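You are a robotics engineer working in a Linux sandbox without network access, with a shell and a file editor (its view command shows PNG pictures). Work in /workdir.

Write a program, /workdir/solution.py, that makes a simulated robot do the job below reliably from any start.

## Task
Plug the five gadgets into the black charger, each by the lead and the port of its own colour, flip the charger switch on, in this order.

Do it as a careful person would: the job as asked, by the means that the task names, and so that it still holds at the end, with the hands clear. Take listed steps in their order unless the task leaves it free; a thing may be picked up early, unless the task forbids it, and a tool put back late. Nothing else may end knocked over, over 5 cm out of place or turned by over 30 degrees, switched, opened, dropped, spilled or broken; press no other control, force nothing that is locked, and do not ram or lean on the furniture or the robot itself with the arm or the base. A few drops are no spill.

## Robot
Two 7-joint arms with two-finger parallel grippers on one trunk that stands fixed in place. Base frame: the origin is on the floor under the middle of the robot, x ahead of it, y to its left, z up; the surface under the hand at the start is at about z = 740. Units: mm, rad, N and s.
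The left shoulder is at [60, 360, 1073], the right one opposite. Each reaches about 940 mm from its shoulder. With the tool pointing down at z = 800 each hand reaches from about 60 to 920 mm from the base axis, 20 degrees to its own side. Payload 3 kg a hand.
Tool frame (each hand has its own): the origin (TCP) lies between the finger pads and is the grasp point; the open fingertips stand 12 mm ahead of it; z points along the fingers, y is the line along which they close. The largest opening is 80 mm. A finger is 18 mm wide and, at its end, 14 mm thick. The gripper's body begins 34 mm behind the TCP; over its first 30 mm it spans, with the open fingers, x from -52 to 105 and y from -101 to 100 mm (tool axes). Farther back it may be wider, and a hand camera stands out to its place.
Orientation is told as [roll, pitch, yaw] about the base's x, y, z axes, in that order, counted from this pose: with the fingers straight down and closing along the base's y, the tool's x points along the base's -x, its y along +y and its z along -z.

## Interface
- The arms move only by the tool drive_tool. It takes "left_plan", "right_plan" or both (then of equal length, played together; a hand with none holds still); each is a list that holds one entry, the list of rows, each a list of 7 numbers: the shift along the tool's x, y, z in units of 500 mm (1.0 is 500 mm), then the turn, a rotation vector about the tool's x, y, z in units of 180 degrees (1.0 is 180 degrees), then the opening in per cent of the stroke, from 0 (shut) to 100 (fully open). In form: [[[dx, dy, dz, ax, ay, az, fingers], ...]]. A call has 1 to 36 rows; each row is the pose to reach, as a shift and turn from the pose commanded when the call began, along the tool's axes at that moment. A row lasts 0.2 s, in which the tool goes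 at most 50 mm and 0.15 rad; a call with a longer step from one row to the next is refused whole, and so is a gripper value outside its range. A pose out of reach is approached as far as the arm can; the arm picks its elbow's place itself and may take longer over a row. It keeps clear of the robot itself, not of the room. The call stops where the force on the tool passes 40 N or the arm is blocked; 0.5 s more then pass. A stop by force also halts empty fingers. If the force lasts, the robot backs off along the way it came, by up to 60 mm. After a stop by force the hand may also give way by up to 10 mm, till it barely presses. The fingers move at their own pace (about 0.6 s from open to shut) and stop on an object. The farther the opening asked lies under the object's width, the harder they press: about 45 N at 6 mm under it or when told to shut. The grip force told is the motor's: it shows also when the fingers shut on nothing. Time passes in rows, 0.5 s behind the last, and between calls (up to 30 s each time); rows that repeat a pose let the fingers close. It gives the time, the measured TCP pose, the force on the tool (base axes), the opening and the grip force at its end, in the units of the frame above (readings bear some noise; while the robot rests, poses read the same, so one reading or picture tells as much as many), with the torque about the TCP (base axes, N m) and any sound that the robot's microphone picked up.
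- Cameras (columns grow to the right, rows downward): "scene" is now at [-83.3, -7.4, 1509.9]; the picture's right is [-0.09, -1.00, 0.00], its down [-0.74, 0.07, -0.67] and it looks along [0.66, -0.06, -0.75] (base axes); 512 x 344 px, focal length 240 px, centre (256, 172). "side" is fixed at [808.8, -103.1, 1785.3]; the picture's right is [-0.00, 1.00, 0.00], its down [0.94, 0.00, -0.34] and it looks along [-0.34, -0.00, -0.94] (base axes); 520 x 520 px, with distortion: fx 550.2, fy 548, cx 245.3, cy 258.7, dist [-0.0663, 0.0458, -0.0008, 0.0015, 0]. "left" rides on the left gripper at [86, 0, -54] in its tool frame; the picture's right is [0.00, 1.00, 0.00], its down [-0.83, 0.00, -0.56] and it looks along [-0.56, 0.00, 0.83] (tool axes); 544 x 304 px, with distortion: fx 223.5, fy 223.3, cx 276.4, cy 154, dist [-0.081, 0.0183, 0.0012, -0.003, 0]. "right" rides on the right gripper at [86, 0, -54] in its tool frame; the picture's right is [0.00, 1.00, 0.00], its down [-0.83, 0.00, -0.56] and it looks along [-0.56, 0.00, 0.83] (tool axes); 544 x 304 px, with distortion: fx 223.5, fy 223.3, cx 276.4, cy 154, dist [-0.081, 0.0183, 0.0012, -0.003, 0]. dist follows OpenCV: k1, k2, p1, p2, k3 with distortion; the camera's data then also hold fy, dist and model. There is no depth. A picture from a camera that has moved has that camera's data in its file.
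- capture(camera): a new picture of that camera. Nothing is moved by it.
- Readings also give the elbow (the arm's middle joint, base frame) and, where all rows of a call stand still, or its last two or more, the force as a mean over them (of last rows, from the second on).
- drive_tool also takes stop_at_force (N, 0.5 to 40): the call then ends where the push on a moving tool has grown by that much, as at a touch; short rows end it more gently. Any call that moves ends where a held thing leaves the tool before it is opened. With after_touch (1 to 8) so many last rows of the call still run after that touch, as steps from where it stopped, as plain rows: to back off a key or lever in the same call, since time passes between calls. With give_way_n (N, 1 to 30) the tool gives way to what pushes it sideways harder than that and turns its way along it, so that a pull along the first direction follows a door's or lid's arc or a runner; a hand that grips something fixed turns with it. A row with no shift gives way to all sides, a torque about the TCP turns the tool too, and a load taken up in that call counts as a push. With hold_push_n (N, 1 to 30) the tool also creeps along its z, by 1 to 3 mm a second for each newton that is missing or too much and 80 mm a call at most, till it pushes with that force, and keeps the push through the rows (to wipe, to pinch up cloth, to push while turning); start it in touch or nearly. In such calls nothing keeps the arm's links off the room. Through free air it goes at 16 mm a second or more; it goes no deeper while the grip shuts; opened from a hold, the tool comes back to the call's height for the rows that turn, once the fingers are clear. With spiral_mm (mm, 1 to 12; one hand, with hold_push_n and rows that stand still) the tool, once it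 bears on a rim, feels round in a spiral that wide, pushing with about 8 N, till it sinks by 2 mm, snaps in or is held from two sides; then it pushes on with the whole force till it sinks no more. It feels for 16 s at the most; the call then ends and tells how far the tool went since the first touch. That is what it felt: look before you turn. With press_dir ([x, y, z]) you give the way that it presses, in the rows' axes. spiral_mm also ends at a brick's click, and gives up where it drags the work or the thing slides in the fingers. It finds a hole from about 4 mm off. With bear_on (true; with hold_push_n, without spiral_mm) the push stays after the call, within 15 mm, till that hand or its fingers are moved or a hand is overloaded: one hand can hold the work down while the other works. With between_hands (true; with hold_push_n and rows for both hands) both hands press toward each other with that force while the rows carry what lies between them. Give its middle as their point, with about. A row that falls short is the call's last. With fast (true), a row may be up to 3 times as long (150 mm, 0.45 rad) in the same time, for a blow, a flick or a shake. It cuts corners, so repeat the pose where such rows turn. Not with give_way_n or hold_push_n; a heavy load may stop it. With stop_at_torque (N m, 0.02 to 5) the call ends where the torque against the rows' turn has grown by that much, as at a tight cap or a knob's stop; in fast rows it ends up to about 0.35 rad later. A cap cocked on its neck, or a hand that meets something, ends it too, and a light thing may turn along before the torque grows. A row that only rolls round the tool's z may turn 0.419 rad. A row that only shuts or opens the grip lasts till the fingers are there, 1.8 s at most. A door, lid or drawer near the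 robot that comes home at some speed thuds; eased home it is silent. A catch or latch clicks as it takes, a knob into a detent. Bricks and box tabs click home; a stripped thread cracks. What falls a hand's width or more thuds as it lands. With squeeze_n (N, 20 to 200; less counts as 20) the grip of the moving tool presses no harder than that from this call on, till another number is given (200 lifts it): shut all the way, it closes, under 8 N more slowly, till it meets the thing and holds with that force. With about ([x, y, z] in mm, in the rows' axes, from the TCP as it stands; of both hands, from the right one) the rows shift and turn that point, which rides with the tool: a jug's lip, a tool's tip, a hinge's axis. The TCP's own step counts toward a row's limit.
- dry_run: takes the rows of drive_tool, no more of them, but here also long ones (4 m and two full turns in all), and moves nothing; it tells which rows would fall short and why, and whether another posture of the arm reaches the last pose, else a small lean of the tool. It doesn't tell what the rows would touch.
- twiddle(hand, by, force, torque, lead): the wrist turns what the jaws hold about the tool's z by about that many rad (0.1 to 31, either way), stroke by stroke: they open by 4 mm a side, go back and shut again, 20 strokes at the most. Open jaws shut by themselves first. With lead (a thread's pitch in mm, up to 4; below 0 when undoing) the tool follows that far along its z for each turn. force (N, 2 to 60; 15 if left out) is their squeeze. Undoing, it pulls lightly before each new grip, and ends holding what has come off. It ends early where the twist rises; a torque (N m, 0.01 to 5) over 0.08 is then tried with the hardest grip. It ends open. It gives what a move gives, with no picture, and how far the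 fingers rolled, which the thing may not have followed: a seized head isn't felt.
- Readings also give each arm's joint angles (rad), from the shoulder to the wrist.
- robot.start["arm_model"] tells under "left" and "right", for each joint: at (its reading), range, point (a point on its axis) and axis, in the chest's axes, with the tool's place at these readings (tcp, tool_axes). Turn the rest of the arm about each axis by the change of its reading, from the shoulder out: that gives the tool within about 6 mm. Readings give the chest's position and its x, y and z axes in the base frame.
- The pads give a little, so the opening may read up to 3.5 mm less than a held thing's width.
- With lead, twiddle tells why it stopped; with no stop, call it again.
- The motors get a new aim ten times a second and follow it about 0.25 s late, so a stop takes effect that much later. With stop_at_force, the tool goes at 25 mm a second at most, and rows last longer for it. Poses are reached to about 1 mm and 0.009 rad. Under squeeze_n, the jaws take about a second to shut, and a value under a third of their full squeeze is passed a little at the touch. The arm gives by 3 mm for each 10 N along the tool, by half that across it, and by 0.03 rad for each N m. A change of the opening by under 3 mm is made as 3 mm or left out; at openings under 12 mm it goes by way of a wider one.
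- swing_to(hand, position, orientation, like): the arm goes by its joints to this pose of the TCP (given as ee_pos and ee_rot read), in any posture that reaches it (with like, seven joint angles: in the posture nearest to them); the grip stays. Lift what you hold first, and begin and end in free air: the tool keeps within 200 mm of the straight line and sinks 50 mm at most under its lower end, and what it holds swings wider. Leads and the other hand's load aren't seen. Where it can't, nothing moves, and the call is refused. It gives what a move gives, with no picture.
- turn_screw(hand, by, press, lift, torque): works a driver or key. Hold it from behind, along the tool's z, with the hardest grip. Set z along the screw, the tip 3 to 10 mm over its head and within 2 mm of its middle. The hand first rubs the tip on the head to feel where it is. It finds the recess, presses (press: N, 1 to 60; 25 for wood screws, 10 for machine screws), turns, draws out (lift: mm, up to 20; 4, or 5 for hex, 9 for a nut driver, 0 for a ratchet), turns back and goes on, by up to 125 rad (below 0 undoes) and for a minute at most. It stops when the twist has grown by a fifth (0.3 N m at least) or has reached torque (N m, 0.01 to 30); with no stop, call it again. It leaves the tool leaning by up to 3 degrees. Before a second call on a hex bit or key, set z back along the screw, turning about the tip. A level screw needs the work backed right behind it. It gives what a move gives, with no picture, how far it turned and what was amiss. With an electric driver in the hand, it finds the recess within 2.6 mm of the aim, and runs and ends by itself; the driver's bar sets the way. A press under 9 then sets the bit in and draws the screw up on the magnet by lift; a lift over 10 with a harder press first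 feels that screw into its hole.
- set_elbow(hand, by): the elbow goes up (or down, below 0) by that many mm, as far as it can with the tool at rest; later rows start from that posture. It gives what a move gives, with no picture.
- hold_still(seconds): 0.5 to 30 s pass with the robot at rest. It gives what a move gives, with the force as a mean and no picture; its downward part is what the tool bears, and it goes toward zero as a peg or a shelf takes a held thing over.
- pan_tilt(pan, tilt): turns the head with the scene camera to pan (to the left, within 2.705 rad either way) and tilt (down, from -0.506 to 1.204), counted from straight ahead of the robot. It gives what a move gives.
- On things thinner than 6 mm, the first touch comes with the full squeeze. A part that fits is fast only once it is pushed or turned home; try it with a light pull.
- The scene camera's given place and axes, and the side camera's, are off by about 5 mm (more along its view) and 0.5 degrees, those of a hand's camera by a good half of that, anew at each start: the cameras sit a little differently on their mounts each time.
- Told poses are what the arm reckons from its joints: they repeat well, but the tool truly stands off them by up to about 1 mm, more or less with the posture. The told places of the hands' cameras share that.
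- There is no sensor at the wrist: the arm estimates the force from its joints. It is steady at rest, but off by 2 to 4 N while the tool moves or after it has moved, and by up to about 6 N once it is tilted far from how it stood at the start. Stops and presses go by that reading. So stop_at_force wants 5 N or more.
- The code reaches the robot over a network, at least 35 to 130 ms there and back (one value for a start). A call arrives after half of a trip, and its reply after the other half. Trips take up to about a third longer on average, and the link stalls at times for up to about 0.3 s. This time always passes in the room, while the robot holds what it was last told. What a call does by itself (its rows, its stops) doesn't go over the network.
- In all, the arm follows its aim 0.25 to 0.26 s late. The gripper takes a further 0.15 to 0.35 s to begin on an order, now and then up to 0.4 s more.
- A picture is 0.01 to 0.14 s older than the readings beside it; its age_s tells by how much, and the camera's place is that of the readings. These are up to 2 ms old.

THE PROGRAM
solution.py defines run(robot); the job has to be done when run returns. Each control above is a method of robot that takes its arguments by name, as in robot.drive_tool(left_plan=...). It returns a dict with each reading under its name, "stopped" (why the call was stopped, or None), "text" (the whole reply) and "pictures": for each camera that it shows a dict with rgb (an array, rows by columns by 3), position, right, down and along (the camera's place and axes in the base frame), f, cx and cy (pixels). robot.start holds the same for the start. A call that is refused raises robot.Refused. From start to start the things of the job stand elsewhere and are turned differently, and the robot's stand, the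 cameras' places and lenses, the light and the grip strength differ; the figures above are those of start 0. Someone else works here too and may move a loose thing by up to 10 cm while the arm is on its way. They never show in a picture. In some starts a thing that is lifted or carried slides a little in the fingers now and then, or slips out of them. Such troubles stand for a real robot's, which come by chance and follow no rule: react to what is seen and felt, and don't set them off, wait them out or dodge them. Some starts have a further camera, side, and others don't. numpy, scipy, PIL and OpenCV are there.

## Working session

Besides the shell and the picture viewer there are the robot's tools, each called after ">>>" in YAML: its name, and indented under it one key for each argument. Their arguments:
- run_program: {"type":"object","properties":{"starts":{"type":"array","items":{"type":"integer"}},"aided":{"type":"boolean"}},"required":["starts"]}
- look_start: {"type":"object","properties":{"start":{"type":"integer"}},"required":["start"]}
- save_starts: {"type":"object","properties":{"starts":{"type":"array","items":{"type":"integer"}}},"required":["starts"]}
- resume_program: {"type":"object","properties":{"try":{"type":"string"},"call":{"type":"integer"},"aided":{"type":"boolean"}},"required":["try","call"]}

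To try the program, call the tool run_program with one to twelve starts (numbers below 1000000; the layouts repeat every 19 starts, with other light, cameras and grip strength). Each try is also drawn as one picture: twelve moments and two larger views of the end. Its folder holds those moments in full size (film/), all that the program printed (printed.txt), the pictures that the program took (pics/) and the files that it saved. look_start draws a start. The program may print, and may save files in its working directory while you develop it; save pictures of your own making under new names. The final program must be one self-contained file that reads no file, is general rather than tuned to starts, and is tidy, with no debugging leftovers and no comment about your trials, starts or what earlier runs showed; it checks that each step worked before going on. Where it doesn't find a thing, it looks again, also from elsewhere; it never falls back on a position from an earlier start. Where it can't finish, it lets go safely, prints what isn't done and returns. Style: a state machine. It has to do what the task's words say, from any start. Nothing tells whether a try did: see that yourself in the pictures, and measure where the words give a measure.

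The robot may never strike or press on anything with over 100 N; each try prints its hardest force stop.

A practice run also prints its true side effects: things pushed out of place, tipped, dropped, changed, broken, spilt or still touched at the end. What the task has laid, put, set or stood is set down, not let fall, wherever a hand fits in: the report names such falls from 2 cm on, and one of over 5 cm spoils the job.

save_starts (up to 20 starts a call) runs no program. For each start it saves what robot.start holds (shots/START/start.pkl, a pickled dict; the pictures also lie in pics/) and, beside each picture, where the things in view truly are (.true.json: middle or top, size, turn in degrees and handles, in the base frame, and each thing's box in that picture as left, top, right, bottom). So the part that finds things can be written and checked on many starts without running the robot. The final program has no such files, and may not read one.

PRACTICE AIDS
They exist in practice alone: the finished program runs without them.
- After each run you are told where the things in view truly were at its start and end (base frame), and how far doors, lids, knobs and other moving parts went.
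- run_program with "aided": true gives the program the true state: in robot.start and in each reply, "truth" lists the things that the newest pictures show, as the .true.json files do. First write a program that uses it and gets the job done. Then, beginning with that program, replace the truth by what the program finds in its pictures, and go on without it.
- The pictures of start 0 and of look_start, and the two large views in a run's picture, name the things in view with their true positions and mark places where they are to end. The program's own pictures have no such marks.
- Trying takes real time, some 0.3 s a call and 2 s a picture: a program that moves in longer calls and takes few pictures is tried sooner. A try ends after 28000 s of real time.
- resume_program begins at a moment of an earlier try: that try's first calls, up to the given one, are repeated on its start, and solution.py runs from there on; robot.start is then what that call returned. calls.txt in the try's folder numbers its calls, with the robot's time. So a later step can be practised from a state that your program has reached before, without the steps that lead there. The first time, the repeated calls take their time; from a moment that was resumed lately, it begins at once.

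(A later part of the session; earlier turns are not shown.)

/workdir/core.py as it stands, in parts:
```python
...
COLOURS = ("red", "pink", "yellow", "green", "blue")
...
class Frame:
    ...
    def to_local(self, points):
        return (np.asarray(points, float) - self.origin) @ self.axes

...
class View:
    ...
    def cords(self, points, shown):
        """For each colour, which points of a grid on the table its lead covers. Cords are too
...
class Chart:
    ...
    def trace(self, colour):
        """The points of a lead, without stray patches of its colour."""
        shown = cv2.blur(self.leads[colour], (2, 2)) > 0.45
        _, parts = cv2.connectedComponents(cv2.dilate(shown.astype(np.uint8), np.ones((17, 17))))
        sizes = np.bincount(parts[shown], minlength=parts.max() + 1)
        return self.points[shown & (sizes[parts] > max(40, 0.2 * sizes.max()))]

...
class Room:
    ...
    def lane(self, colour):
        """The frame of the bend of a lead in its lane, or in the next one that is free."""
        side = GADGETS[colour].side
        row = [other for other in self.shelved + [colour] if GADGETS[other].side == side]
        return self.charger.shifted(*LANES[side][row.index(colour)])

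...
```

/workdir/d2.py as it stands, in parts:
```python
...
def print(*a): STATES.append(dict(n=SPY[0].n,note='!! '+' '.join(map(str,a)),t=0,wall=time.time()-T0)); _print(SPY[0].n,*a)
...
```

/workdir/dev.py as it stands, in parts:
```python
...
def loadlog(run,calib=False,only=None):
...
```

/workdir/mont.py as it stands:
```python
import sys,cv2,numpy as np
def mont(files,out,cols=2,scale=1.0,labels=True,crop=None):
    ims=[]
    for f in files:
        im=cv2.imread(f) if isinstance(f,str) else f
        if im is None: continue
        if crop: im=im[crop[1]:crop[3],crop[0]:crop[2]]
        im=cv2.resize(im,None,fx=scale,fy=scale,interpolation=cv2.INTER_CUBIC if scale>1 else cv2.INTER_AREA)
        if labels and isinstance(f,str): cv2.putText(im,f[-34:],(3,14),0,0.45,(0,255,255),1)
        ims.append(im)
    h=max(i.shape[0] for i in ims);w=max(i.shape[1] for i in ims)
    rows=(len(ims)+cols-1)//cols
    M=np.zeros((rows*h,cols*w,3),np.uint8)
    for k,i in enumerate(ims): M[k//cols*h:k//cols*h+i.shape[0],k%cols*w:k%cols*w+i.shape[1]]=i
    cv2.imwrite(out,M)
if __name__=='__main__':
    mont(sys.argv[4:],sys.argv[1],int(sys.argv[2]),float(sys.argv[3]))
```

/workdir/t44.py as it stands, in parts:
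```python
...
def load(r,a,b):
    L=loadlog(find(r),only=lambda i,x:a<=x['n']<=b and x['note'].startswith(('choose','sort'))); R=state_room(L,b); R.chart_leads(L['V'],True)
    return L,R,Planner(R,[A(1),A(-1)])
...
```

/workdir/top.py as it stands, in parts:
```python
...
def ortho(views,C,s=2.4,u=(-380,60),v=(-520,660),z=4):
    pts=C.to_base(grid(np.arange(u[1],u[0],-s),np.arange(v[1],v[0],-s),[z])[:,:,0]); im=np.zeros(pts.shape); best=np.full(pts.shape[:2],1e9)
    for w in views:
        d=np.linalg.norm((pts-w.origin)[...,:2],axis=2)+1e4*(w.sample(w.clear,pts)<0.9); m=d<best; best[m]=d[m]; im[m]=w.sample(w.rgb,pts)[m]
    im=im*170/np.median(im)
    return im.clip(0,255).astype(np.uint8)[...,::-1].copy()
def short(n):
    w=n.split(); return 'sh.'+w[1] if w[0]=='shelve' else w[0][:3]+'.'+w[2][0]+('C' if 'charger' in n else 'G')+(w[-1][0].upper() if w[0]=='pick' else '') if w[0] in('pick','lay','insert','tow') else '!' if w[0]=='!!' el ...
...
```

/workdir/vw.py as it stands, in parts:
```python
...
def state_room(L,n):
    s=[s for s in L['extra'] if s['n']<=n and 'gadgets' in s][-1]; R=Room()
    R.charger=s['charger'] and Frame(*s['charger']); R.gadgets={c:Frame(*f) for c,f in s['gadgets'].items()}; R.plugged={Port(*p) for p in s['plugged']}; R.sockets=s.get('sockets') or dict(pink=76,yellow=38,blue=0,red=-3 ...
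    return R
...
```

```bash
cd /workdir && cat src/f_arm.py; cat tl.py top.py vw.py hook.py d2.py mk.sh; ls runs | tail -14
```

```text
# --------------------------------------------------------------------------- arms

FINGERS_DOWN = np.diag([-1.0, 1.0, -1.0])
SHOULDER, UPPER_ARM, FOREARM, REACH = np.array([60.0, 360.0, 1073.0]), 326.6, 392.8, 716.0
PLAIN_POSTURE = [0.0, 0.3, 0.0, 1.8, 0.0, 1.1, 0.0]


@dataclass(frozen=True)
class Pose:
    """A place of the tool. Its camera is behind it, seen along the yaw; with a lean, the
    fingers point forward as well as down, and with a roll to the left."""
    x: float
    y: float
    z: float
    yaw: float = 0.0
    lean: float = 0.0
    roll: float = 0.0

    @classmethod
    def at(cls, point, yaw=0.0, lean=0.0, roll=0.0):
        return cls(*map(float, point), float(yaw), float(lean), float(roll))

    @cached_property
    def position(self):
        return np.array([self.x, self.y, self.z])

    @cached_property
    def rotation(self):
        return Rotation.from_euler("ZYX", [self.yaw, -self.lean, self.roll],
                                   degrees=True).as_matrix() @ FINGERS_DOWN

    def moved(self, shift):
        return Pose.at(self.position + shift, self.yaw, self.lean, self.roll)

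    def at_least(self, height):
        return replace(self, z=max(self.z, height))


def between(poses, step, turn):
    """Poses along a path, at most a step and a turn apart, without the first."""
    path = []
    for start, end in zip(poses, poses[1:]):
        first, change = np.array(astuple(start)), np.subtract(astuple(end), astuple(start))
        count = int(np.ceil(max(np.linalg.norm(change[:3]) / step,
                                np.abs(change[3:]).sum() / turn, 1e-6)))
        path += [Pose(*(first + change * (k + 1) / count)) for k in range(count)]
    return path


@lru_cache
def hand_points(opening):
    """The hand's surface in the tool frame: first the fingers, then all the rest."""
    fingers = np.vstack([np.vstack([corners, (corners[:8] + corners[8:]) / 2])
                         for corners in finger_solids(opening)])
    camera = [(x, y, z) for y in (-14, 0, 14) for x, z in (
        (96, -47), (77, -60), (108, -66), (89, -79), (86, -53), (102, -56), (70, -71), (70, -85),
        (55, -77), (55, -91), (40, -83), (40, -97))]
    return fingers, np.vstack([surface((-21, 21, -101, 101, -100, -34)), camera,
                               surface((-31, 31, -96, 96, -165, -100), 16),
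                               surface((-52, -30, -18, 18, -81, -45))])


class Arm:
    """One arm, moved to poses in the base frame. What is heard meanwhile is counted in sounds."""

    def __init__(self, robot, hand, sounds):
        self.robot, self.hand = robot, hand
        self.side = 1 if hand == "left" else -1
        self.shoulder = SHOULDER * [1, self.side, 1]
        self.reading, self.sounds = robot.start, sounds
        self.aim = Pose(0, 0, 0)
        self.aim = self.measured
        self.opening = self.width
        self.camera = Camera(robot.start["pictures"][hand], self.aim)

    def note(self, reading):
        self.reading = reading
        self.sounds.update((reading.get("heard") or "").replace(",", " ").split())

    def read(self, name):
        return np.array(self.reading[f"{self.hand}_{name}"], float)

    @property
    def measured(self):
        roll, pitch, yaw = np.degrees(self.read("ee_rot"))
        return Pose.at(self.read("ee_pos"), self.aim.yaw + wrap(yaw - self.aim.yaw), -pitch, roll)

    @property
    def width(self):
        return float(self.read("grip_width"))

    @property
    def force(self):
        return self.read("contact_force")

    def middle_yaw(self, pose):
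        """The yaw at which the wrist is in the middle of its range, at the place of a pose."""
        return np.degrees(np.arctan2(pose.y - self.shoulder[1], pose.x - self.shoulder[0])) - 45 * self.side

    def twist(self, pose):
        return wrap(pose.yaw - self.middle_yaw(pose))

    def wound(self, pose):
        """The pose with its yaw counted within the wrist's range."""
        return replace(pose, yaw=self.middle_yaw(pose) + self.twist(pose))

    def wrist(self, pose):
        axis = pose.rotation[:, 2]
        flange = pose.position - 207 * axis
        inward = self.shoulder - flange
        inward -= axis * (inward @ axis)
        return flange + 88 * inward / np.linalg.norm(inward)

    def stretch(self, pose):
        return np.linalg.norm(self.wrist(pose) - self.shoulder) / REACH

    def strain(self, pose):
        """How near a pose is to the end of the arm's or the wrist's range; over 1 is beyond."""
        return max(self.stretch(pose), abs(self.twist(pose)) / 158)

    def bend(self, pose):
        """How far the tool is bent in from the line of the forearm, with the elbow up."""
        line = self.wrist(pose) - self.shoulder
        length = np.linalg.norm(line)
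        cosine = (length ** 2 + FOREARM ** 2 - UPPER_ARM ** 2) / (2 * length * FOREARM)
        return np.degrees(np.arccos(line @ pose.rotation[:, 2] / length) - np.arccos(min(cosine, 1)))

    @property
    def elbow_aside(self):
        """How far the elbow is from the upright plane through the shoulder and the wrist."""
        normal = np.cross(UP, self.wrist(self.aim) - self.shoulder)
        return abs((self.read("elbow") - self.shoulder) @ normal) / np.linalg.norm(normal)

    def raise_elbow(self, by):
        self.note(self.robot.set_elbow(hand=self.hand, by=by))

    @property
    def contortion(self):
        """The largest turn of the joints that roll the arm about its length, in rad."""
        return np.abs(self.read("joint angles")[[0, 2, 4]]).max()

    def swing_to(self, pose):
        """Go to a pose by the joints, ending in the plain posture."""
        self.note(self.robot.swing_to(
            hand=self.hand, position=pose.position.tolist(), like=PLAIN_POSTURE,
            orientation=np.radians([pose.roll, -pose.lean, pose.yaw]).tolist()))
        self.aim = pose
        self.reckon()

    def balls(self, pose, opening, fingers=True):
        """Centres and radii of balls that outline the hand, the wrist and the forearm."""
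        tips, rest = hand_points(round(opening))
        points = (np.vstack([tips, rest]) if fingers else rest) @ pose.rotation.T + pose.position
        wrist = self.wrist(pose)
        forearm = self.shoulder + 250 * UP - wrist
        thick = ([pose.position - back * pose.rotation[:, 2] for back in (140, 175, 210)]
                 + [wrist + length * forearm / np.linalg.norm(forearm) for length in (0, 60, 130)])
        return np.vstack([points, thick]), np.r_[np.zeros(len(points)), 50, 55, 55, 70, 70, 70]

    def plan(self, path):
        """The rows for a path. Past half a turn, they go on turning the same way."""
        axes, turn, rows = self.aim.rotation, np.zeros(3), []
        for pose in path:
            short = Rotation.from_matrix(axes.T @ pose.rotation).as_rotvec() / np.pi
            long = short * (1 - 2 / max(np.linalg.norm(short), 1e-6))
            turn = short if np.linalg.norm(short - turn) <= np.linalg.norm(long - turn) else long
            rows.append(np.r_[(pose.position - self.aim.position) @ axes / 500, turn,
                              np.clip(self.opening / 0.8, 0, 100)].tolist())
        return {f"{self.hand}_plan": [rows]}

    def reaches(self, *poses):
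        """Whether the arm could follow a path from where it is."""
        path = between((self.aim,) + poses, 250, 40)
        try:
            return "fall short" not in self.robot.dry_run(**self.plan(path))["text"]
        except self.robot.Refused:
            return False

    def move(self, *poses, opening=None, step=45.0, rest=0, **options):
        """Follow a path and rest for some rows. False if the arm is stopped or falls short."""
        if opening is not None:
            self.opening = opening
        path = between((self.aim,) + poses, step, min(8.0, step / 3))
        path += [poses[-1] if poses else self.aim] * rest
        for first in range(0, len(path), 22):
            part = path[first:first + 22]
            self.note(self.robot.drive_tool(**self.plan(part), **options))
            self.aim = part[-1]
            if self.reading["stopped"] or "out of reach" in self.reading["text"] or self.lag > 14:
                self.aim = self.measured
                return False
        return True

    @property
    def lag(self):
        return float(np.linalg.norm(self.aim.position - self.measured.position))

    def reckon(self):
        """At rest in free air, correct the aim on record by the measured pose."""
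        share = 1.0 if self.lag > 1.5 else 0.4
        self.aim = Pose(*np.average([astuple(self.aim), astuple(self.measured)], axis=0,
                                    weights=[1 - share, share]))

    def press(self, start, direction, lead, limit):
        """Push along the line from a pose, never aiming more than a lead ahead of the tool, till
        it gets no farther or passes a limit. Returns how far along the line it is."""
        before, depth = -np.inf, (self.measured.position - start.position) @ direction
        while before + 0.3 < depth < limit:
            self.move(start.moved((depth + lead) * direction), step=2, rest=1)
            before, depth = depth, (self.measured.position - start.position) @ direction
        return float(depth)

    def grip(self, opening, **options):
        """Open or shut the fingers and wait for them."""
        self.move(opening=opening, rest=6, **options)

    def look(self):
        picture = self.robot.capture(camera=self.hand)["pictures"][self.hand]
        return View(self.camera, picture, self.width)
import sys,glob,pickle,numpy as np
def find(r): return sorted(glob.glob(f'runs/*{r}'))[-1]
def tl(r,a=0,b=99999):
    L=pickle.load(open(find(r)+'/log.pkl','rb')); 
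    print(' | '.join(f"{s['n']} {s['note'].replace(' port of the charger','C').replace(' gadget','G').replace('the ','').replace(', 740','').replace(', ',',')}" for s in L['extra'] if a<=s['n']<=b and s['note'].strip() not in('arrange','choose'))[:int(sys.argv[4]) if len(sys.argv)>4 else 2500], 'wall',round(L['extra'][-1]['wall']))
def calls(r,a,b):
    L=pickle.load(open(find(r)+'/log.pkl','rb'))
    for n,name,kw,o in L['calls']:
        if a<=n<=b:
            if name=='drive_tool':
                h='left' if 'left_plan' in kw else 'right'; rows=kw[h+'_plan'][0]
                print(n,h[0],len(rows),o[h+'_ee_pos'],np.degrees(o[h+'_ee_rot']).round(1),'F',o[h+'_contact_force'],'w',o[h+'_grip_width'],(o['stopped'] or '')[:75])
            elif name=='dry_run' and 'fall short' in o['text']: print(n,o['text'][:200])
            elif name=='capture': print(n,'cap')
if __name__=='__main__':
    if sys.argv[1]=='c': calls(sys.argv[2],int(sys.argv[3]),int(sys.argv[4]))
    else: tl(sys.argv[1],*map(int,sys.argv[2:4]))
# top.py run ranges [cols]: rectified top views of the overview looks, with what was done next
from vw import *
def ortho(views,C,s=2.4,u=(-380,60),v=(-520,660),z=4):
    pts=C.to_base(grid(np.arange(u[1],u[0],-s),np.arange(v[1],v[0],-s),[z])[:,:,0]); im=np.zeros(pts.shape); best=np.full(pts.shape[:2],1e9)
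    for w in views:
        d=np.linalg.norm((pts-w.origin)[...,:2],axis=2)+1e4*(w.sample(w.clear,pts)<0.9); m=d<best; best[m]=d[m]; im[m]=w.sample(w.rgb,pts)[m]
    im=im*170/np.median(im)
    return im.clip(0,255).astype(np.uint8)[...,::-1].copy()
def short(n):
    w=n.split(); return 'sh.'+w[1] if w[0]=='shelve' else w[0][:3]+'.'+w[2][0]+('C' if 'charger' in n else 'G')+(w[-1][0].upper() if w[0]=='pick' else '') if w[0] in('pick','lay','insert','tow') else '!' if w[0]=='!!' else w[0][:4]
if __name__=='__main__':
    f=sel(sys.argv[2]); L=loadlog(find(sys.argv[1]),only=lambda i,x:f(i,x) and x['note'].startswith(('choose','sort'))); ims=[]
    S=L['extra']; st=[s['n'] for s in S if s['note'].startswith(('choose','sort'))]; G={}
    for v in L['V']: G.setdefault(max(n for n in st if n<v.n),[]).append(v)
    for n,vs in G.items():
        im=ortho(vs,state_room(L,n).charger); nx=min([k for k in st if k>n]+[1e9])
        cv2.putText(im,str(n)+' '+' '.join(short(s['note']) for s in S if n<s['n']<=nx and not s['note'].startswith(('choose','sort'))),(3,im.shape[0]-6),0,0.45,(0,0,255),1); ims.append(im)
    mont(ims,'v/a.png',int(sys.argv[3]) if len(sys.argv)>3 else 4,1.0); print(len(ims))
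# vw.py run n-list|a-b [cols] [scale] : logged views, upright
from dev import *
from tl import find
import sys
def sel(spec):
    r=[tuple(map(int,p.split('-'))) for p in spec.split(',')]
    return lambda i,x: any(p[0]<=x['n']<=p[-1] for p in r)
def state_room(L,n):
    s=[s for s in L['extra'] if s['n']<=n and 'gadgets' in s][-1]; R=Room()
    R.charger=s['charger'] and Frame(*s['charger']); R.gadgets={c:Frame(*f) for c,f in s['gadgets'].items()}; R.plugged={Port(*p) for p in s['plugged']}; R.sockets=s.get('sockets') or dict(pink=76,yellow=38,blue=0,red=-38,green=-76)
    return R
def lab(v,im=None):
    im=(bgr(v) if im is None else im)[::-1,::-1].copy(); cv2.putText(im,f'{v.n} {v.note[:44]}',(3,im.shape[0]-8),0,0.5,(0,255,255),1); return im
if __name__=='__main__':
    L=loadlog(find(sys.argv[1]),only=sel(sys.argv[2]))
    mont([lab(v) for v in L['V']],'v/a.png',int(sys.argv[3]) if len(sys.argv)>3 else 3,float(sys.argv[4]) if len(sys.argv)>4 else 0.8); print(len(L['V']))


import pickle, time
LOG = []
_look = Arm.look
def look(self):
    v = _look(self)
    P = self.robot.last_picture
    LOG.append(dict(hand=self.hand, n=self.robot.n, tool=v.tool, opening=v.opening, mount=self.camera.mount.copy(), t=self.reading['t'],
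                    pic={k: x for k, x in P.items() if k != 'rgb'}, png=cv2.imencode('.png', P['rgb'])[1].tobytes(), note=NOTE[0]))
    return v
NOTE = ['']
Arm.look = look
class Spy:
    def __init__(s, r):
        s.r = r; s.n = 0; s.start = r.start; s.Refused = r.Refused; s.calls = []
    def __getattr__(s, name):
        f = getattr(s.r, name)
        def g(**kw):
            s.n += 1
            out = f(**kw)
            if name == 'capture': s.last_picture = out['pictures'][kw['camera']]
            s.calls.append((s.n, name, kw, {k: x for k, x in out.items() if k != 'pictures'}))
            return out
        return g
def dump(spy, extra=None):
    pickle.dump(dict(views=LOG, calls=spy.calls, start={k: x for k, x in spy.start.items() if k != 'pictures'},
                     pics={h: spy.start['pictures'][h] for h in HANDS}, extra=extra), open('log.pkl', 'wb'))
#HOOK
STATES=[]
def _wrap(name):
    f=getattr(Job,name)
    def g(self,*a):
        NOTE[0]=name+' '+' '.join(x.hand if isinstance(x,Arm) else str(x) if x is None or isinstance(x,(str,Port)) else str(len(x)) if isinstance(x,list) else str([round(k) for k in (x if isinstance(x,np.ndarray) else astuple(x))]) for x in a)
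        R=self.room
        STATES.append(dict(n=self.robot.n,note=NOTE[0],t=max(x.reading['t'] for x in self.arms),wall=time.time()-T0,charger=R.charger and astuple(R.charger),gadgets={c:astuple(f) for c,f in R.gadgets.items()},plugged=[astuple(p) for p in R.plugged],sockets=dict(R.sockets)))
        if STOP(self,name): return None
        return f(self,*a)
    setattr(Job,name,g)
T0=time.time()
for _n in [n for n in 'survey recover arrange push carry identify sort shelve choose tow pick lay insert inspect switch confirm reseat'.split() if hasattr(Job,n)]: _wrap(_n)
_print=print
def print(*a): STATES.append(dict(n=SPY[0].n,note='!! '+' '.join(map(str,a)),t=0,wall=time.time()-T0)); _print(SPY[0].n,*a)
SPY=[None]
def STOP(job,name): return #STOP
def run(robot):
    SPY[0]=spy=Spy(robot)
    try: Job(spy).run()
    finally: dump(spy,STATES)
#!/bin/bash
# mk.sh [stop condition]: dev build with logging
cd /workdir; ./build.sh
python - "$1" <<'P'
import sys
s=open('d2.py').read().replace('#HOOK',open('hook.py').read()).replace('#STOP',sys.argv[1] or 'False')
open('solution.py','w').write(open('core.py').read()+s)
P
python -c "import ast;ast.parse(open('solution.py').read())"
020_start240
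020_start241
021_start1007
021_start1008
021_start1011
021_start1012
021_start1013
021_start1015
021_start1017
021_start1019
021_start1021
021_start1022
021_start1023
021_start1024
```

```bash
cd /workdir && python tl.py 021_start1017 0 9999 2500; echo; python tl.py 021_start1023 0 9999 4500
```

```text
0 survey  | 30 push pink left | 45 push blue left | 57 push green right | 72 push yellow right | 84 push red right | 96 push green right | 108 identify  | 111 sort  | 120 shelve green 2 | 138 sort  | 147 shelve yellow 2 | 159 pick yellowC [700,205,-84] left | 170 lay yellowC [699,219,-86] [0,0,0,-3,1] | 176 sort  | 182 shelve red 2 | 199 sort  | 205 shelve yellow 2 | 222 sort  | 228 sort  | 236 shelve blue 2 | 253 sort  | 259 shelve pink 2 | 276 sort  | 283 shelve blue 2 | 301 sort  | 307 shelve blue 2 | 324 sort  | 330 shelve blue 2 | 347 sort  | 353 shelve blue 2 | 370 sort  | 376 shelve blue 2 | 393 sort  | 408 pick pinkG [671,125,40] left | 419 lay pinkG [671,126,40] [15,0,0,4,4] | 425 pick pinkG [685,295,55] left | 438 lay pinkG [686,294,56] [15,0,0,-10,4] | 444 pick pinkG [685,370,55] left | 457 insert pinkG [24,0,0,-5,1] | 487 pick pinkC [485,95,-60] left | 499 insert pinkC [24,0,0,-5,1] | 533 pick blueG [612,9,35] left | 546 lay blueG [612,9,36] [15,0,0,4,4] | 552 pick blueG [685,370,55] left | 565 insert blueG [24,0,0,-5,1] | 593 pick blueC [658,-11,-73] left | 604 insert blueC [24,0,0,-5,1] | 633 pick yellowC [654,445,32] left | 646 lay yellowC [654,445,32] [15,0,0,4,4] | 652 pick yellowC [640,250,-55] left | 663 insert yellowC [24,0,0,-5,1] | 692 pick yellowG [682,486,77] left | 703 lay yellowG [681,486,77] [0,-10,0,-10,1] | 709 pick yellowG [670,-65,-55] right | 714 !! The fingers have no room at yellow plug. | 714 tow yellowG [650,-56,-21] | 736 pick yellowG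 [702,-111,-71] right | 748 lay yellowG [698,-110,-61] [15,10,0,-10,1] | 754 pick yellowG [685,25,55] right | 765 lay yellowG [691,23,76] [15,-10,0,-3,1] | 771 !! The yellow plug won't lie free. | 771 tow yellowG [685,-200,-55] | 791 pick yellowG [683,-193,-35] right | 804 lay yellowG [678,-190,-33] [15,0,0,-10,4] | 810 pick yellowG [685,-80,55] right | 821 insert yellowG [28,0,0,-8,1] | 867 pick redC [700,551,38] left | 878 lay redC [699,550,36] [15,0,0,4,4] | 884 pick redC [640,235,-55] left | 895 insert redC [24,0,0,-5,1] | 924 pick redG [737,555,70] left | 935 lay redG [736,555,70] [0,0,0,-10,1] | 942 pick redG [670,-155,-55] right | 956 insert redG [24,0,0,-5,1] | 993 !! No green plug shows. | 993 tow greenC None | 1009 !! No green plug shows. | 1009 tow greenC None | 1025 !! No green plug shows. | 1025 tow greenC None | 1041 !! No green plug shows. | 1041 tow greenC None | 1058 !! No green plug shows. | 1058 tow greenC None | 1074 !! No green plug shows. | 1074 tow greenC None | 1091  wall 2371

0 survey  | 30 push blue left | 44 push pink left | 61 push blue left | 77 push yellow right | 92 push yellow right | 104 !! The yellowG didn't slide. | 104 push red right | 119 push green right | 134 push red right | 149 push yellow right | 164 !! The yellowG didn't slide. | 164 carry yellow right | 182 push green right | 196 push red right | 212 push yellow right | 229 identify  | 232 sort  | 241 shelve yellow 2 | 258 sort  | 264 shelve red 2 | 281 sort  | 287 shelve green 2 | 305 sort  | 311 sort  | 319 shelve pink 2 | 336 sort  | 342 shelve blue 2 | 359 sort  | 365 shelve pink 2 | 382 sort  | 389 shelve blue 2 | 401 pick blueG [481,25,85] right | 412 lay blueG [481,29,83] [15,0,0,-3,1] | 418 sort  | 424 shelve blue 2 | 436 pick blueG [582,206,55] right | 449 lay blueG [582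,207,54] [15,0,0,-10,4] | 455 sort  | 461 shelve blue 2 | 473 pick blueG [583,282,55] right | 487 lay blueG [583,284,55] [15,0,0,-10,4] | 493 sort  | 502 shelve blue 2 | 514 pick blueG [580,-20,-38] right | 525 lay blueG [581,-18,-38] [15,0,0,-3,1] | 531 sort  | 537 shelve blue 2 | 554 sort  | 569 pick blueG [424,8,-136] left | 581 lay blueG [425,9,-134] [15,0,0,-3,4] | 588 pick blueG [583,239,55] left | 603 lay blueG [584,237,14] [15,0,0,-10,4] | 617 pick blueG [583,299,55] left | 630 lay blueG [583,296,25] [15,0,0,-10,4] | 636 !! The blue plug won't lie free. | 636 tow blueG [583,209,-55] | 657 pick blueG [526,179,-79] left | 668 insert blueG [24,0,0,-5,1] | 701 pick blueC [531,39,-60] left | 712 insert blueC [24,0,0,-5,1] | 745 pick pinkG [545,-134,46] right | 757 insert pinkG [24,0,0,-5,1] | 785 pick pinkC [384,-114,-150] left | 792 !! The fingers have no room at pink plug. | 792 tow pinkC [389,-112,-149] | 819 pick pinkC [612,456,-37] left | 830 insert pinkC [24,0,0,-5,1] | 864 pick greenC [635,379,17] left | 878 insert greenC [24,0,0,-5,1] | 909 pick greenG [414,253,174] left | 921 lay greenG [415,252,177] [0,0,0,-10,4] | 927 pick greenG [568,-211,-55] right | 942 lay greenG [562,-197,-46] [15,0,0,4,1] | 948 pick greenG [583,-316,-55] right | 961 lay greenG [573,-267,-22] [15,0,0,-10,1] | 967 !! The green plug won't lie free. | 967 tow greenG [523,-331,-55] | 992 pick greenG [501,-222,88] right | 1003 insert greenG [28,0,0,-8,1] | 1054 !! it found no way there; nothing moved | 1054 recover  | 1055 survey  | 1094 pick redC [491,129,66] left | 1105 insert redC [24,0,0,-5,1] | 1137 pick redG [582,37,-119] left | 1140 !! The red plug isn't where it was. | 1154 pick redG [582,31,-105] right | 1157 !! The red plug isn't where it was. | 1171 !! No red plug shows. | 1171 tow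 redG None | 1190 pick redG [580,32,-112] left | 1193 !! The red plug isn't where it was. | 1199 pick redG [580,33,-115] left | 1202 !! The red plug isn't where it was. | 1208 pick redG [582,37,-119] left | 1211 !! The red plug isn't where it was. | 1225 pick redG [581,30,-105] right | 1228 !! The red plug isn't where it was. | 1236 pick yellowC [576,556,-36] left | 1247 lay yellowC [576,556,-37] [15,0,0,-10,4] | 1253 pick yellowC [538,134,-55] left | 1264 insert yellowC [24,0,0,-5,1] | 1296 pick yellowG [538,393,66] left | 1307 insert yellowG [28,0,0,-8,1] | 1338 pick redG [583,36,-130] left | 1342 !! The red plug isn't where it was. | 1349 pick redG [587,43,57] left | 1352 !! The red plug isn't where it was. | 1358 pick redG [583,36,-129] left | 1361 !! The red plug isn't where it was. | 1376 !! No red plug shows. | 1376 tow redG None | 1393 pick redG [584,38,56] left | 1396 !! The red plug isn't where it was. | 1402 pick redG [583,38,50] right | 1408 !! The red plug isn't where it was. | 1422 pick redG [583,36,-133] left | 1426 !! The red plug isn't where it was. | 1433 pick redG [585,40,55] left | 1436 !! The red plug isn't where it was. | 1451 !! No red plug shows. | 1451 tow redG None | 1478 !! No red plug shows. | 1478 tow redG None | 1489 !! The left hand was stopped on its way. | 1489 recover  | 1493 survey  | 1535 pick redG [584,39,-130] left | 1539 !! The red plug isn't where it was. | 1546 pick redG [583,39,-132] left | 1550 !! The red plug isn't where it was. | 1557 pick redG [585,40,-126] left | 1560 !! The red plug isn't where it was. | 1566 pick redG [583,38,-132] left | 1570 !! The red plug isn't where it was. | 1577 pick redG [590,46,51] left | 1580 !! The red plug isn't where it was. | 1586 pick redG [587,44,-128] left | 1589 !! The red plug isn't where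 it was. | 1591 !! Not done: redG has no plug in it; charger isn't switched on. wall 3309
```

```bash
cd /workdir && python top.py 021_start1017 111-400,965-1030 4
```

```text
17
```

View /workdir/v/a.png

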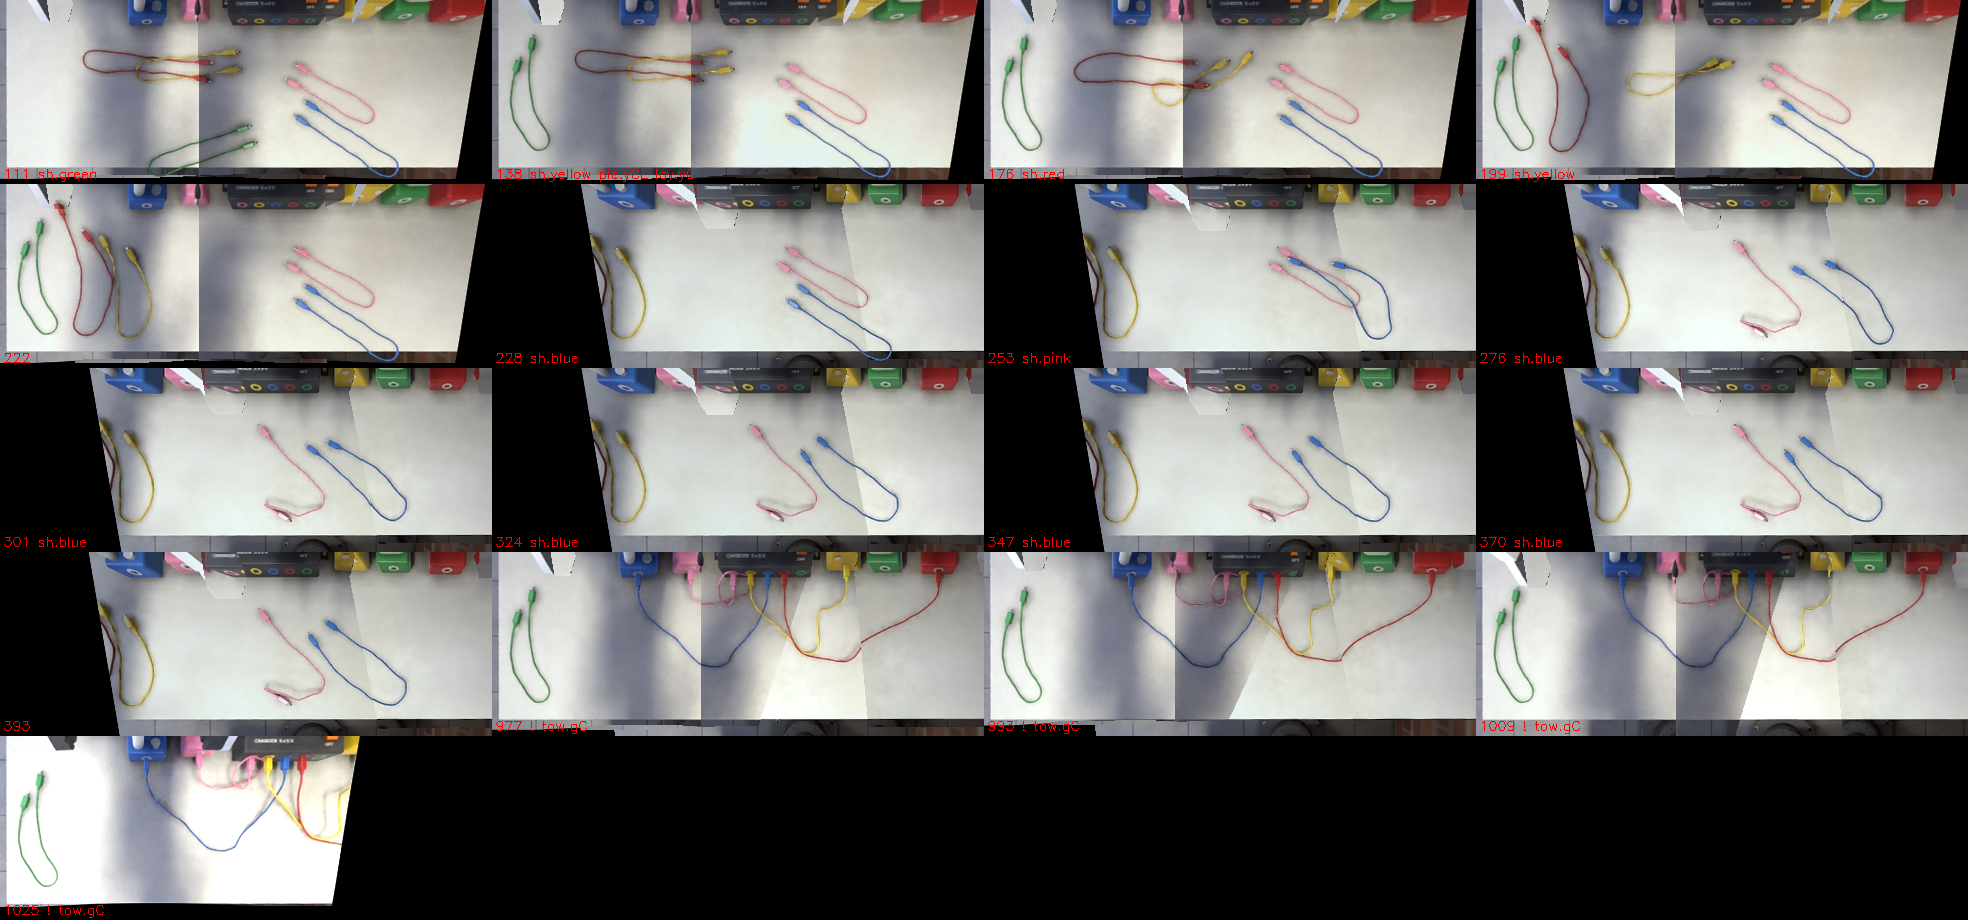

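```bash
cd /workdir && cat t44.py dev.py | head -70
```

```text
from top import *
class A(Arm):
    def __init__(s,side): s.side=side; s.shoulder=SHOULDER*[1,side,1]; s.hand='LR'[side<0]
def load(r,a,b):
    L=loadlog(find(r),only=lambda i,x:a<=x['n']<=b and x['note'].startswith(('choose','sort'))); R=state_room(L,b); R.chart_leads(L['V'],True)
    return L,R,Planner(R,[A(1),A(-1)])
if __name__=='__main__':
    L,R,P=load('020_start229',585,591)
    port=Port('yellow',False); pl=R.loose_plugs(L['V'],'yellow'); end=pl[0].origin; print(pl)
    places=list(itertools.islice(P.resting_places(port,end,100),0,40,8)); print([np.round([*R.charger.to_local(p.origin)[:2],p.yaw]) for p in places])
    pts,runs=P.runs('yellow',[end]); print(len(pts),np.percentile(runs,[0,25,50,75,100]))
    spots=P.cord_spots('yellow',pts,runs,70,200); print([(np.round([*R.charger.to_local(s.origin)[:2],s.yaw]).tolist(),round(r)) for s,r in spots[::4]][:12])
    for s,r in spots[::4][:6]: print([P.can_take(a,g,s) for a in P.arms for g in CORD_GRASPS])
import pickle,glob,numpy as np,cv2,json,time
from scipy.spatial.transform import Rotation as Rot
import core; from core import *
from mont import mont
def startcam(S,P,h):
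    r,p,y=np.degrees(S[h+'_ee_rot']); return Camera(P,Pose.at(S[h+'_ee_pos'],y,-p,r))
def pngviews(run,s,h):
    S=pickle.load(open(f'shots/{s}/start.pkl','rb')); c=startcam(S,S['pictures'][h],h); out=[]
    for f in sorted(glob.glob(f'{run}/pics/*_{h}.png')):
        J=json.load(open(f[:-4]+'.json')); J['rgb']=cv2.imread(f)[...,::-1].copy(); out.append(View(c,J,80))
    return out
def bgr(v): return (v.rgb*v.camera.cast).clip(0,255).astype(np.uint8)[...,::-1].copy()
def truth(s):
    T={}
    for f in glob.glob(f'shots/{s%19}/pics/*.true.json'):
        for t in json.load(open(f))['things']: T[t['name'],tuple(t['centre'])]=t
    return list(T.values())
def loadlog(run,calib=False,only=None):
    L=pickle.load(open((run if run.startswith('runs') else glob.glob(f'runs/{run}')[0])+'/log.pkl','rb'))
    cams={h:startcam(L['start'],L['pics'][h],h) for h in HANDS}; V=[]
    for r in L['views']:
        cams[r['hand']].mount=r['mount']
    for i,r in enumerate(L['views']):
        if only and not only(i,r): continue
        P=dict(r['pic'],rgb=cv2.imdecode(np.frombuffer(r['png'],np.uint8),1))
        v=View(cams[r['hand']],P,r['opening']); v.hand=r['hand']; v.n=r['n']; v.i=i; v.note=r['note']; V.append(v)
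    if calib:
        L['ok']=[bool(calibrate([v for v in V if v.hand==h][:4])) for h in HANDS]
    L['V']=V; return L
np.set_printoptions(precision=2,suppress=True,linewidth=170)
```

```bash
cd /workdir && cat > t48.py <<'E'
# t48.py run:a-b ... : top view and chart
from t44 import *
COL=dict(red=(0,0,255),pink=(220,120,255),yellow=(0,220,255),green=(0,200,0),blue=(255,80,0))
def chartim(R):
    im=np.zeros(R.chart.cords.shape+(3,))
    for c in COLOURS: im=np.maximum(im,R.chart.leads[c][...,None]*np.array(COL[c]))
    return cv2.resize(im[::-1,::-1].astype(np.uint8),None,fx=.75,fy=.75,interpolation=cv2.INTER_AREA)
if __name__=='__main__':
  ims=[]
  for a in sys.argv[1:]:
    r,s=a.split(':'); a,b=map(int,s.split('-'))
    L,R,P=load(r,a,b)
    o=ortho(L['V'],R.charger,2,(-333,0),(-642,642)); c=chartim(R); ims+=[o,cv2.resize(c,o.shape[1::-1])]
    R.shelved=['blue','pink']
    u,v,_=R.lane('blue').to_local(R.chart.trace('blue')).T; print(r,s,len(u),np.percentile(v,[2,15,50,85,98]),np.percentile(u,[2,50,85,98]))
  mont(ims,'v/a.png',2,1.0)
E
python t48.py 021_start1017:301-307 021_start1017:370-376 021_start1023:382-389 021_start1023:418-424 021_start1023:554-562
```

```text
021_start1017 301-307 1574 [-50.   -40.43  16.9  433.32 468.48] [ -2.66 204.89 516.42 548.15]
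021_start1017 370-376 1649 [-41.66 -31.68  35.88 440.2  469.21] [ -2.27 214.69 524.42 550.1 ]
021_start1023 382-389 1165 [ -8.54   0.41  40.59 112.53 139.11] [117.96 238.76 319.64 341.32]
021_start1023 418-424 1181 [ 20.81  57.2  176.52 229.12 244.1 ] [264.89 343.87 478.9  527.  ]
021_start1023 554-562 1096 [145.36 158.75 196.55 420.71 446.83] [205.27 293.31 620.52 648.06]
```

View /workdir/v/a.png

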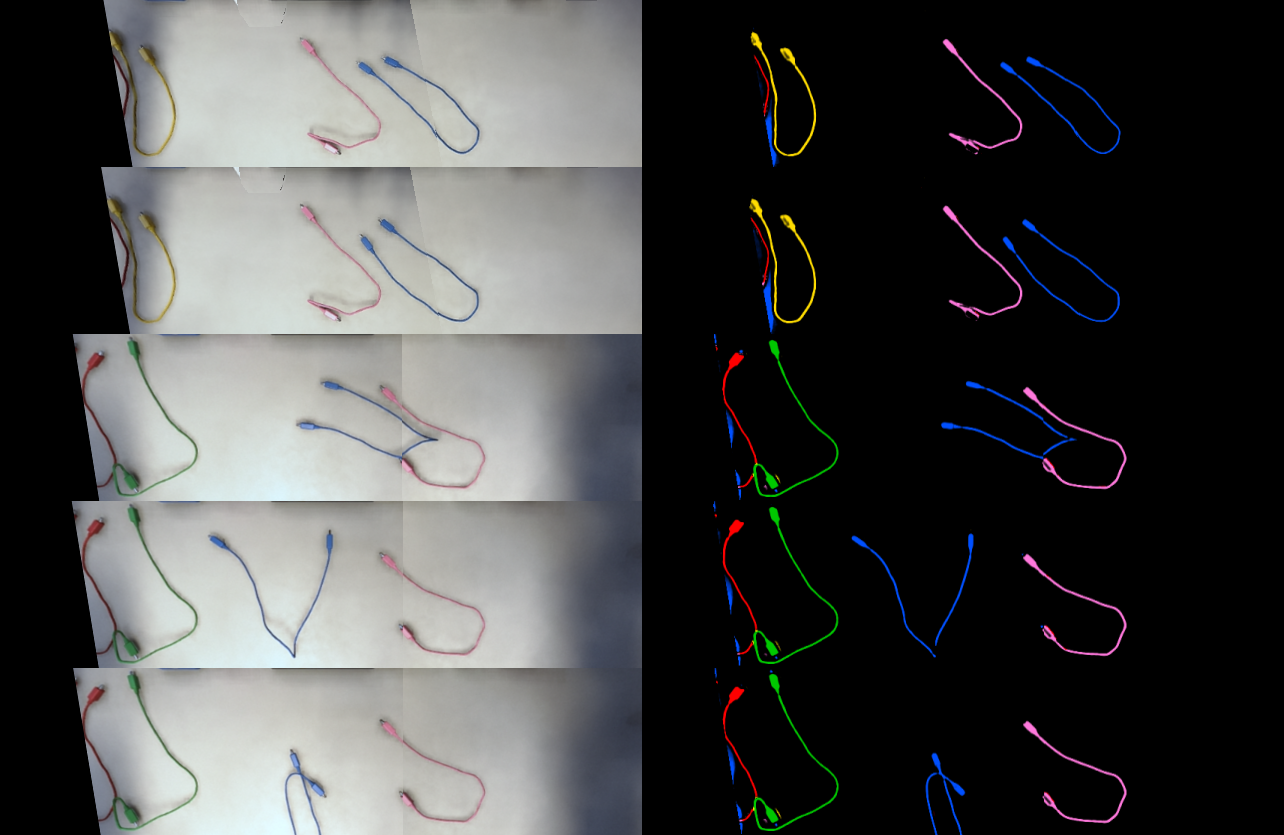

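```bash
cd /workdir && python top.py 021_start1023 232-1140 4
```

```text
24
```

View /workdir/v/a.png

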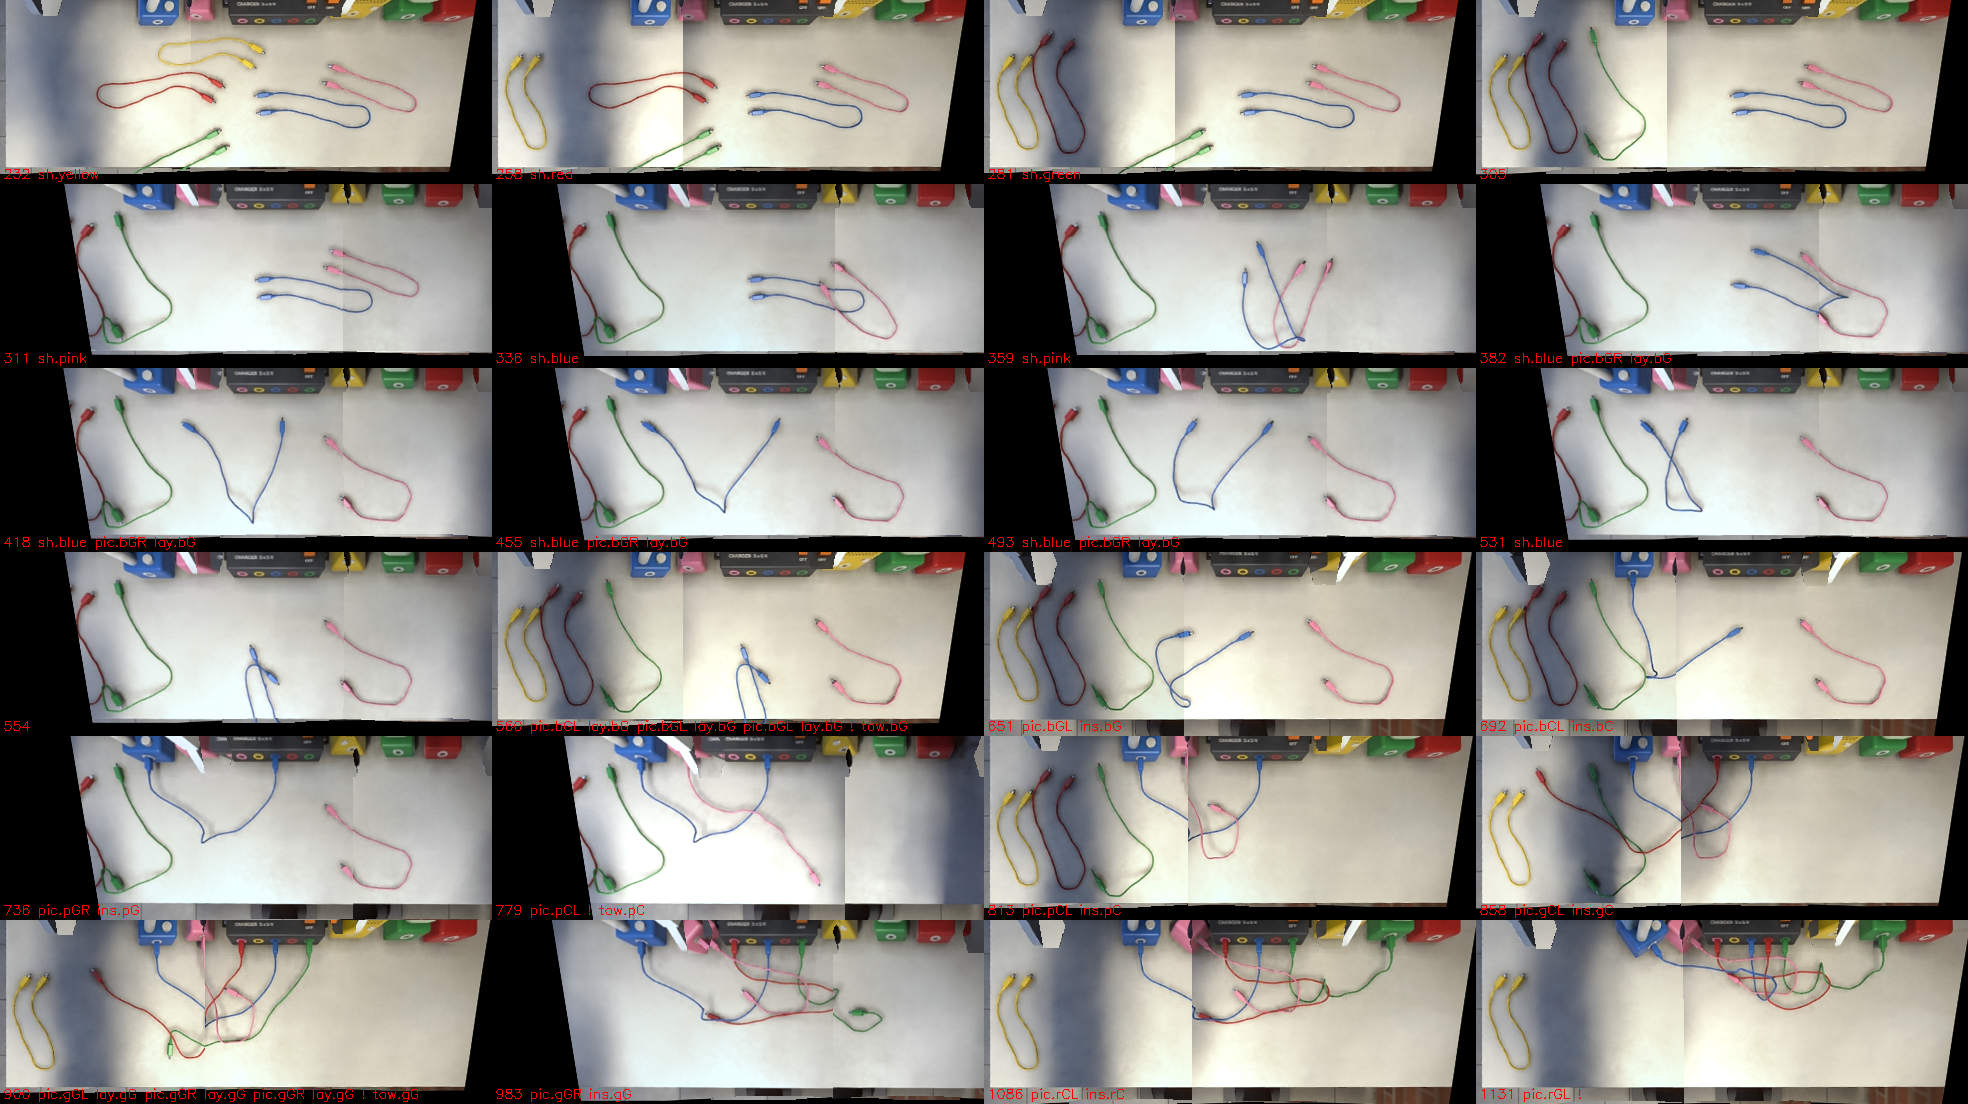

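```bash
cd /workdir && cat > t49.py <<'E'
# right-side sorting of every try in a run
from top import *
import glob
rows=[]
for r in sorted(glob.glob(f'runs/{sys.argv[1]}_*')):
    L=loadlog(r,only=lambda i,x:x['note'].startswith('sort') and x['hand']=='right'); S=L['extra']
    st=[s['n'] for s in S if s['note'].startswith('sort')]; G={}
    for v in L['V']: G.setdefault(max(n for n in st if n<v.n),[]).append(v)
    ims=[]
    for n,vs in G.items():
        im=ortho(vs,state_room(L,n).charger,3.2,(-380,20),(-450,330)); nx=min([k for k in st if k>n]+[n+9])
        cv2.putText(im,r[-4:]+':'+str(n)+' '+' '.join(short(s['note']) for s in S if n<s['n']<=nx and not s['note'].startswith(('choose','sort'))),(3,im.shape[0]-6),0,0.4,(0,0,255),1); ims.append(im)
    ims=ims[:7]+ims[7:][-1:]
    rows+=ims+[ims[0]*0]*(8-len(ims))
mont(rows,'v/a.png',8,1.0)
E
python t49.py 021
```

```text
(no output)
```

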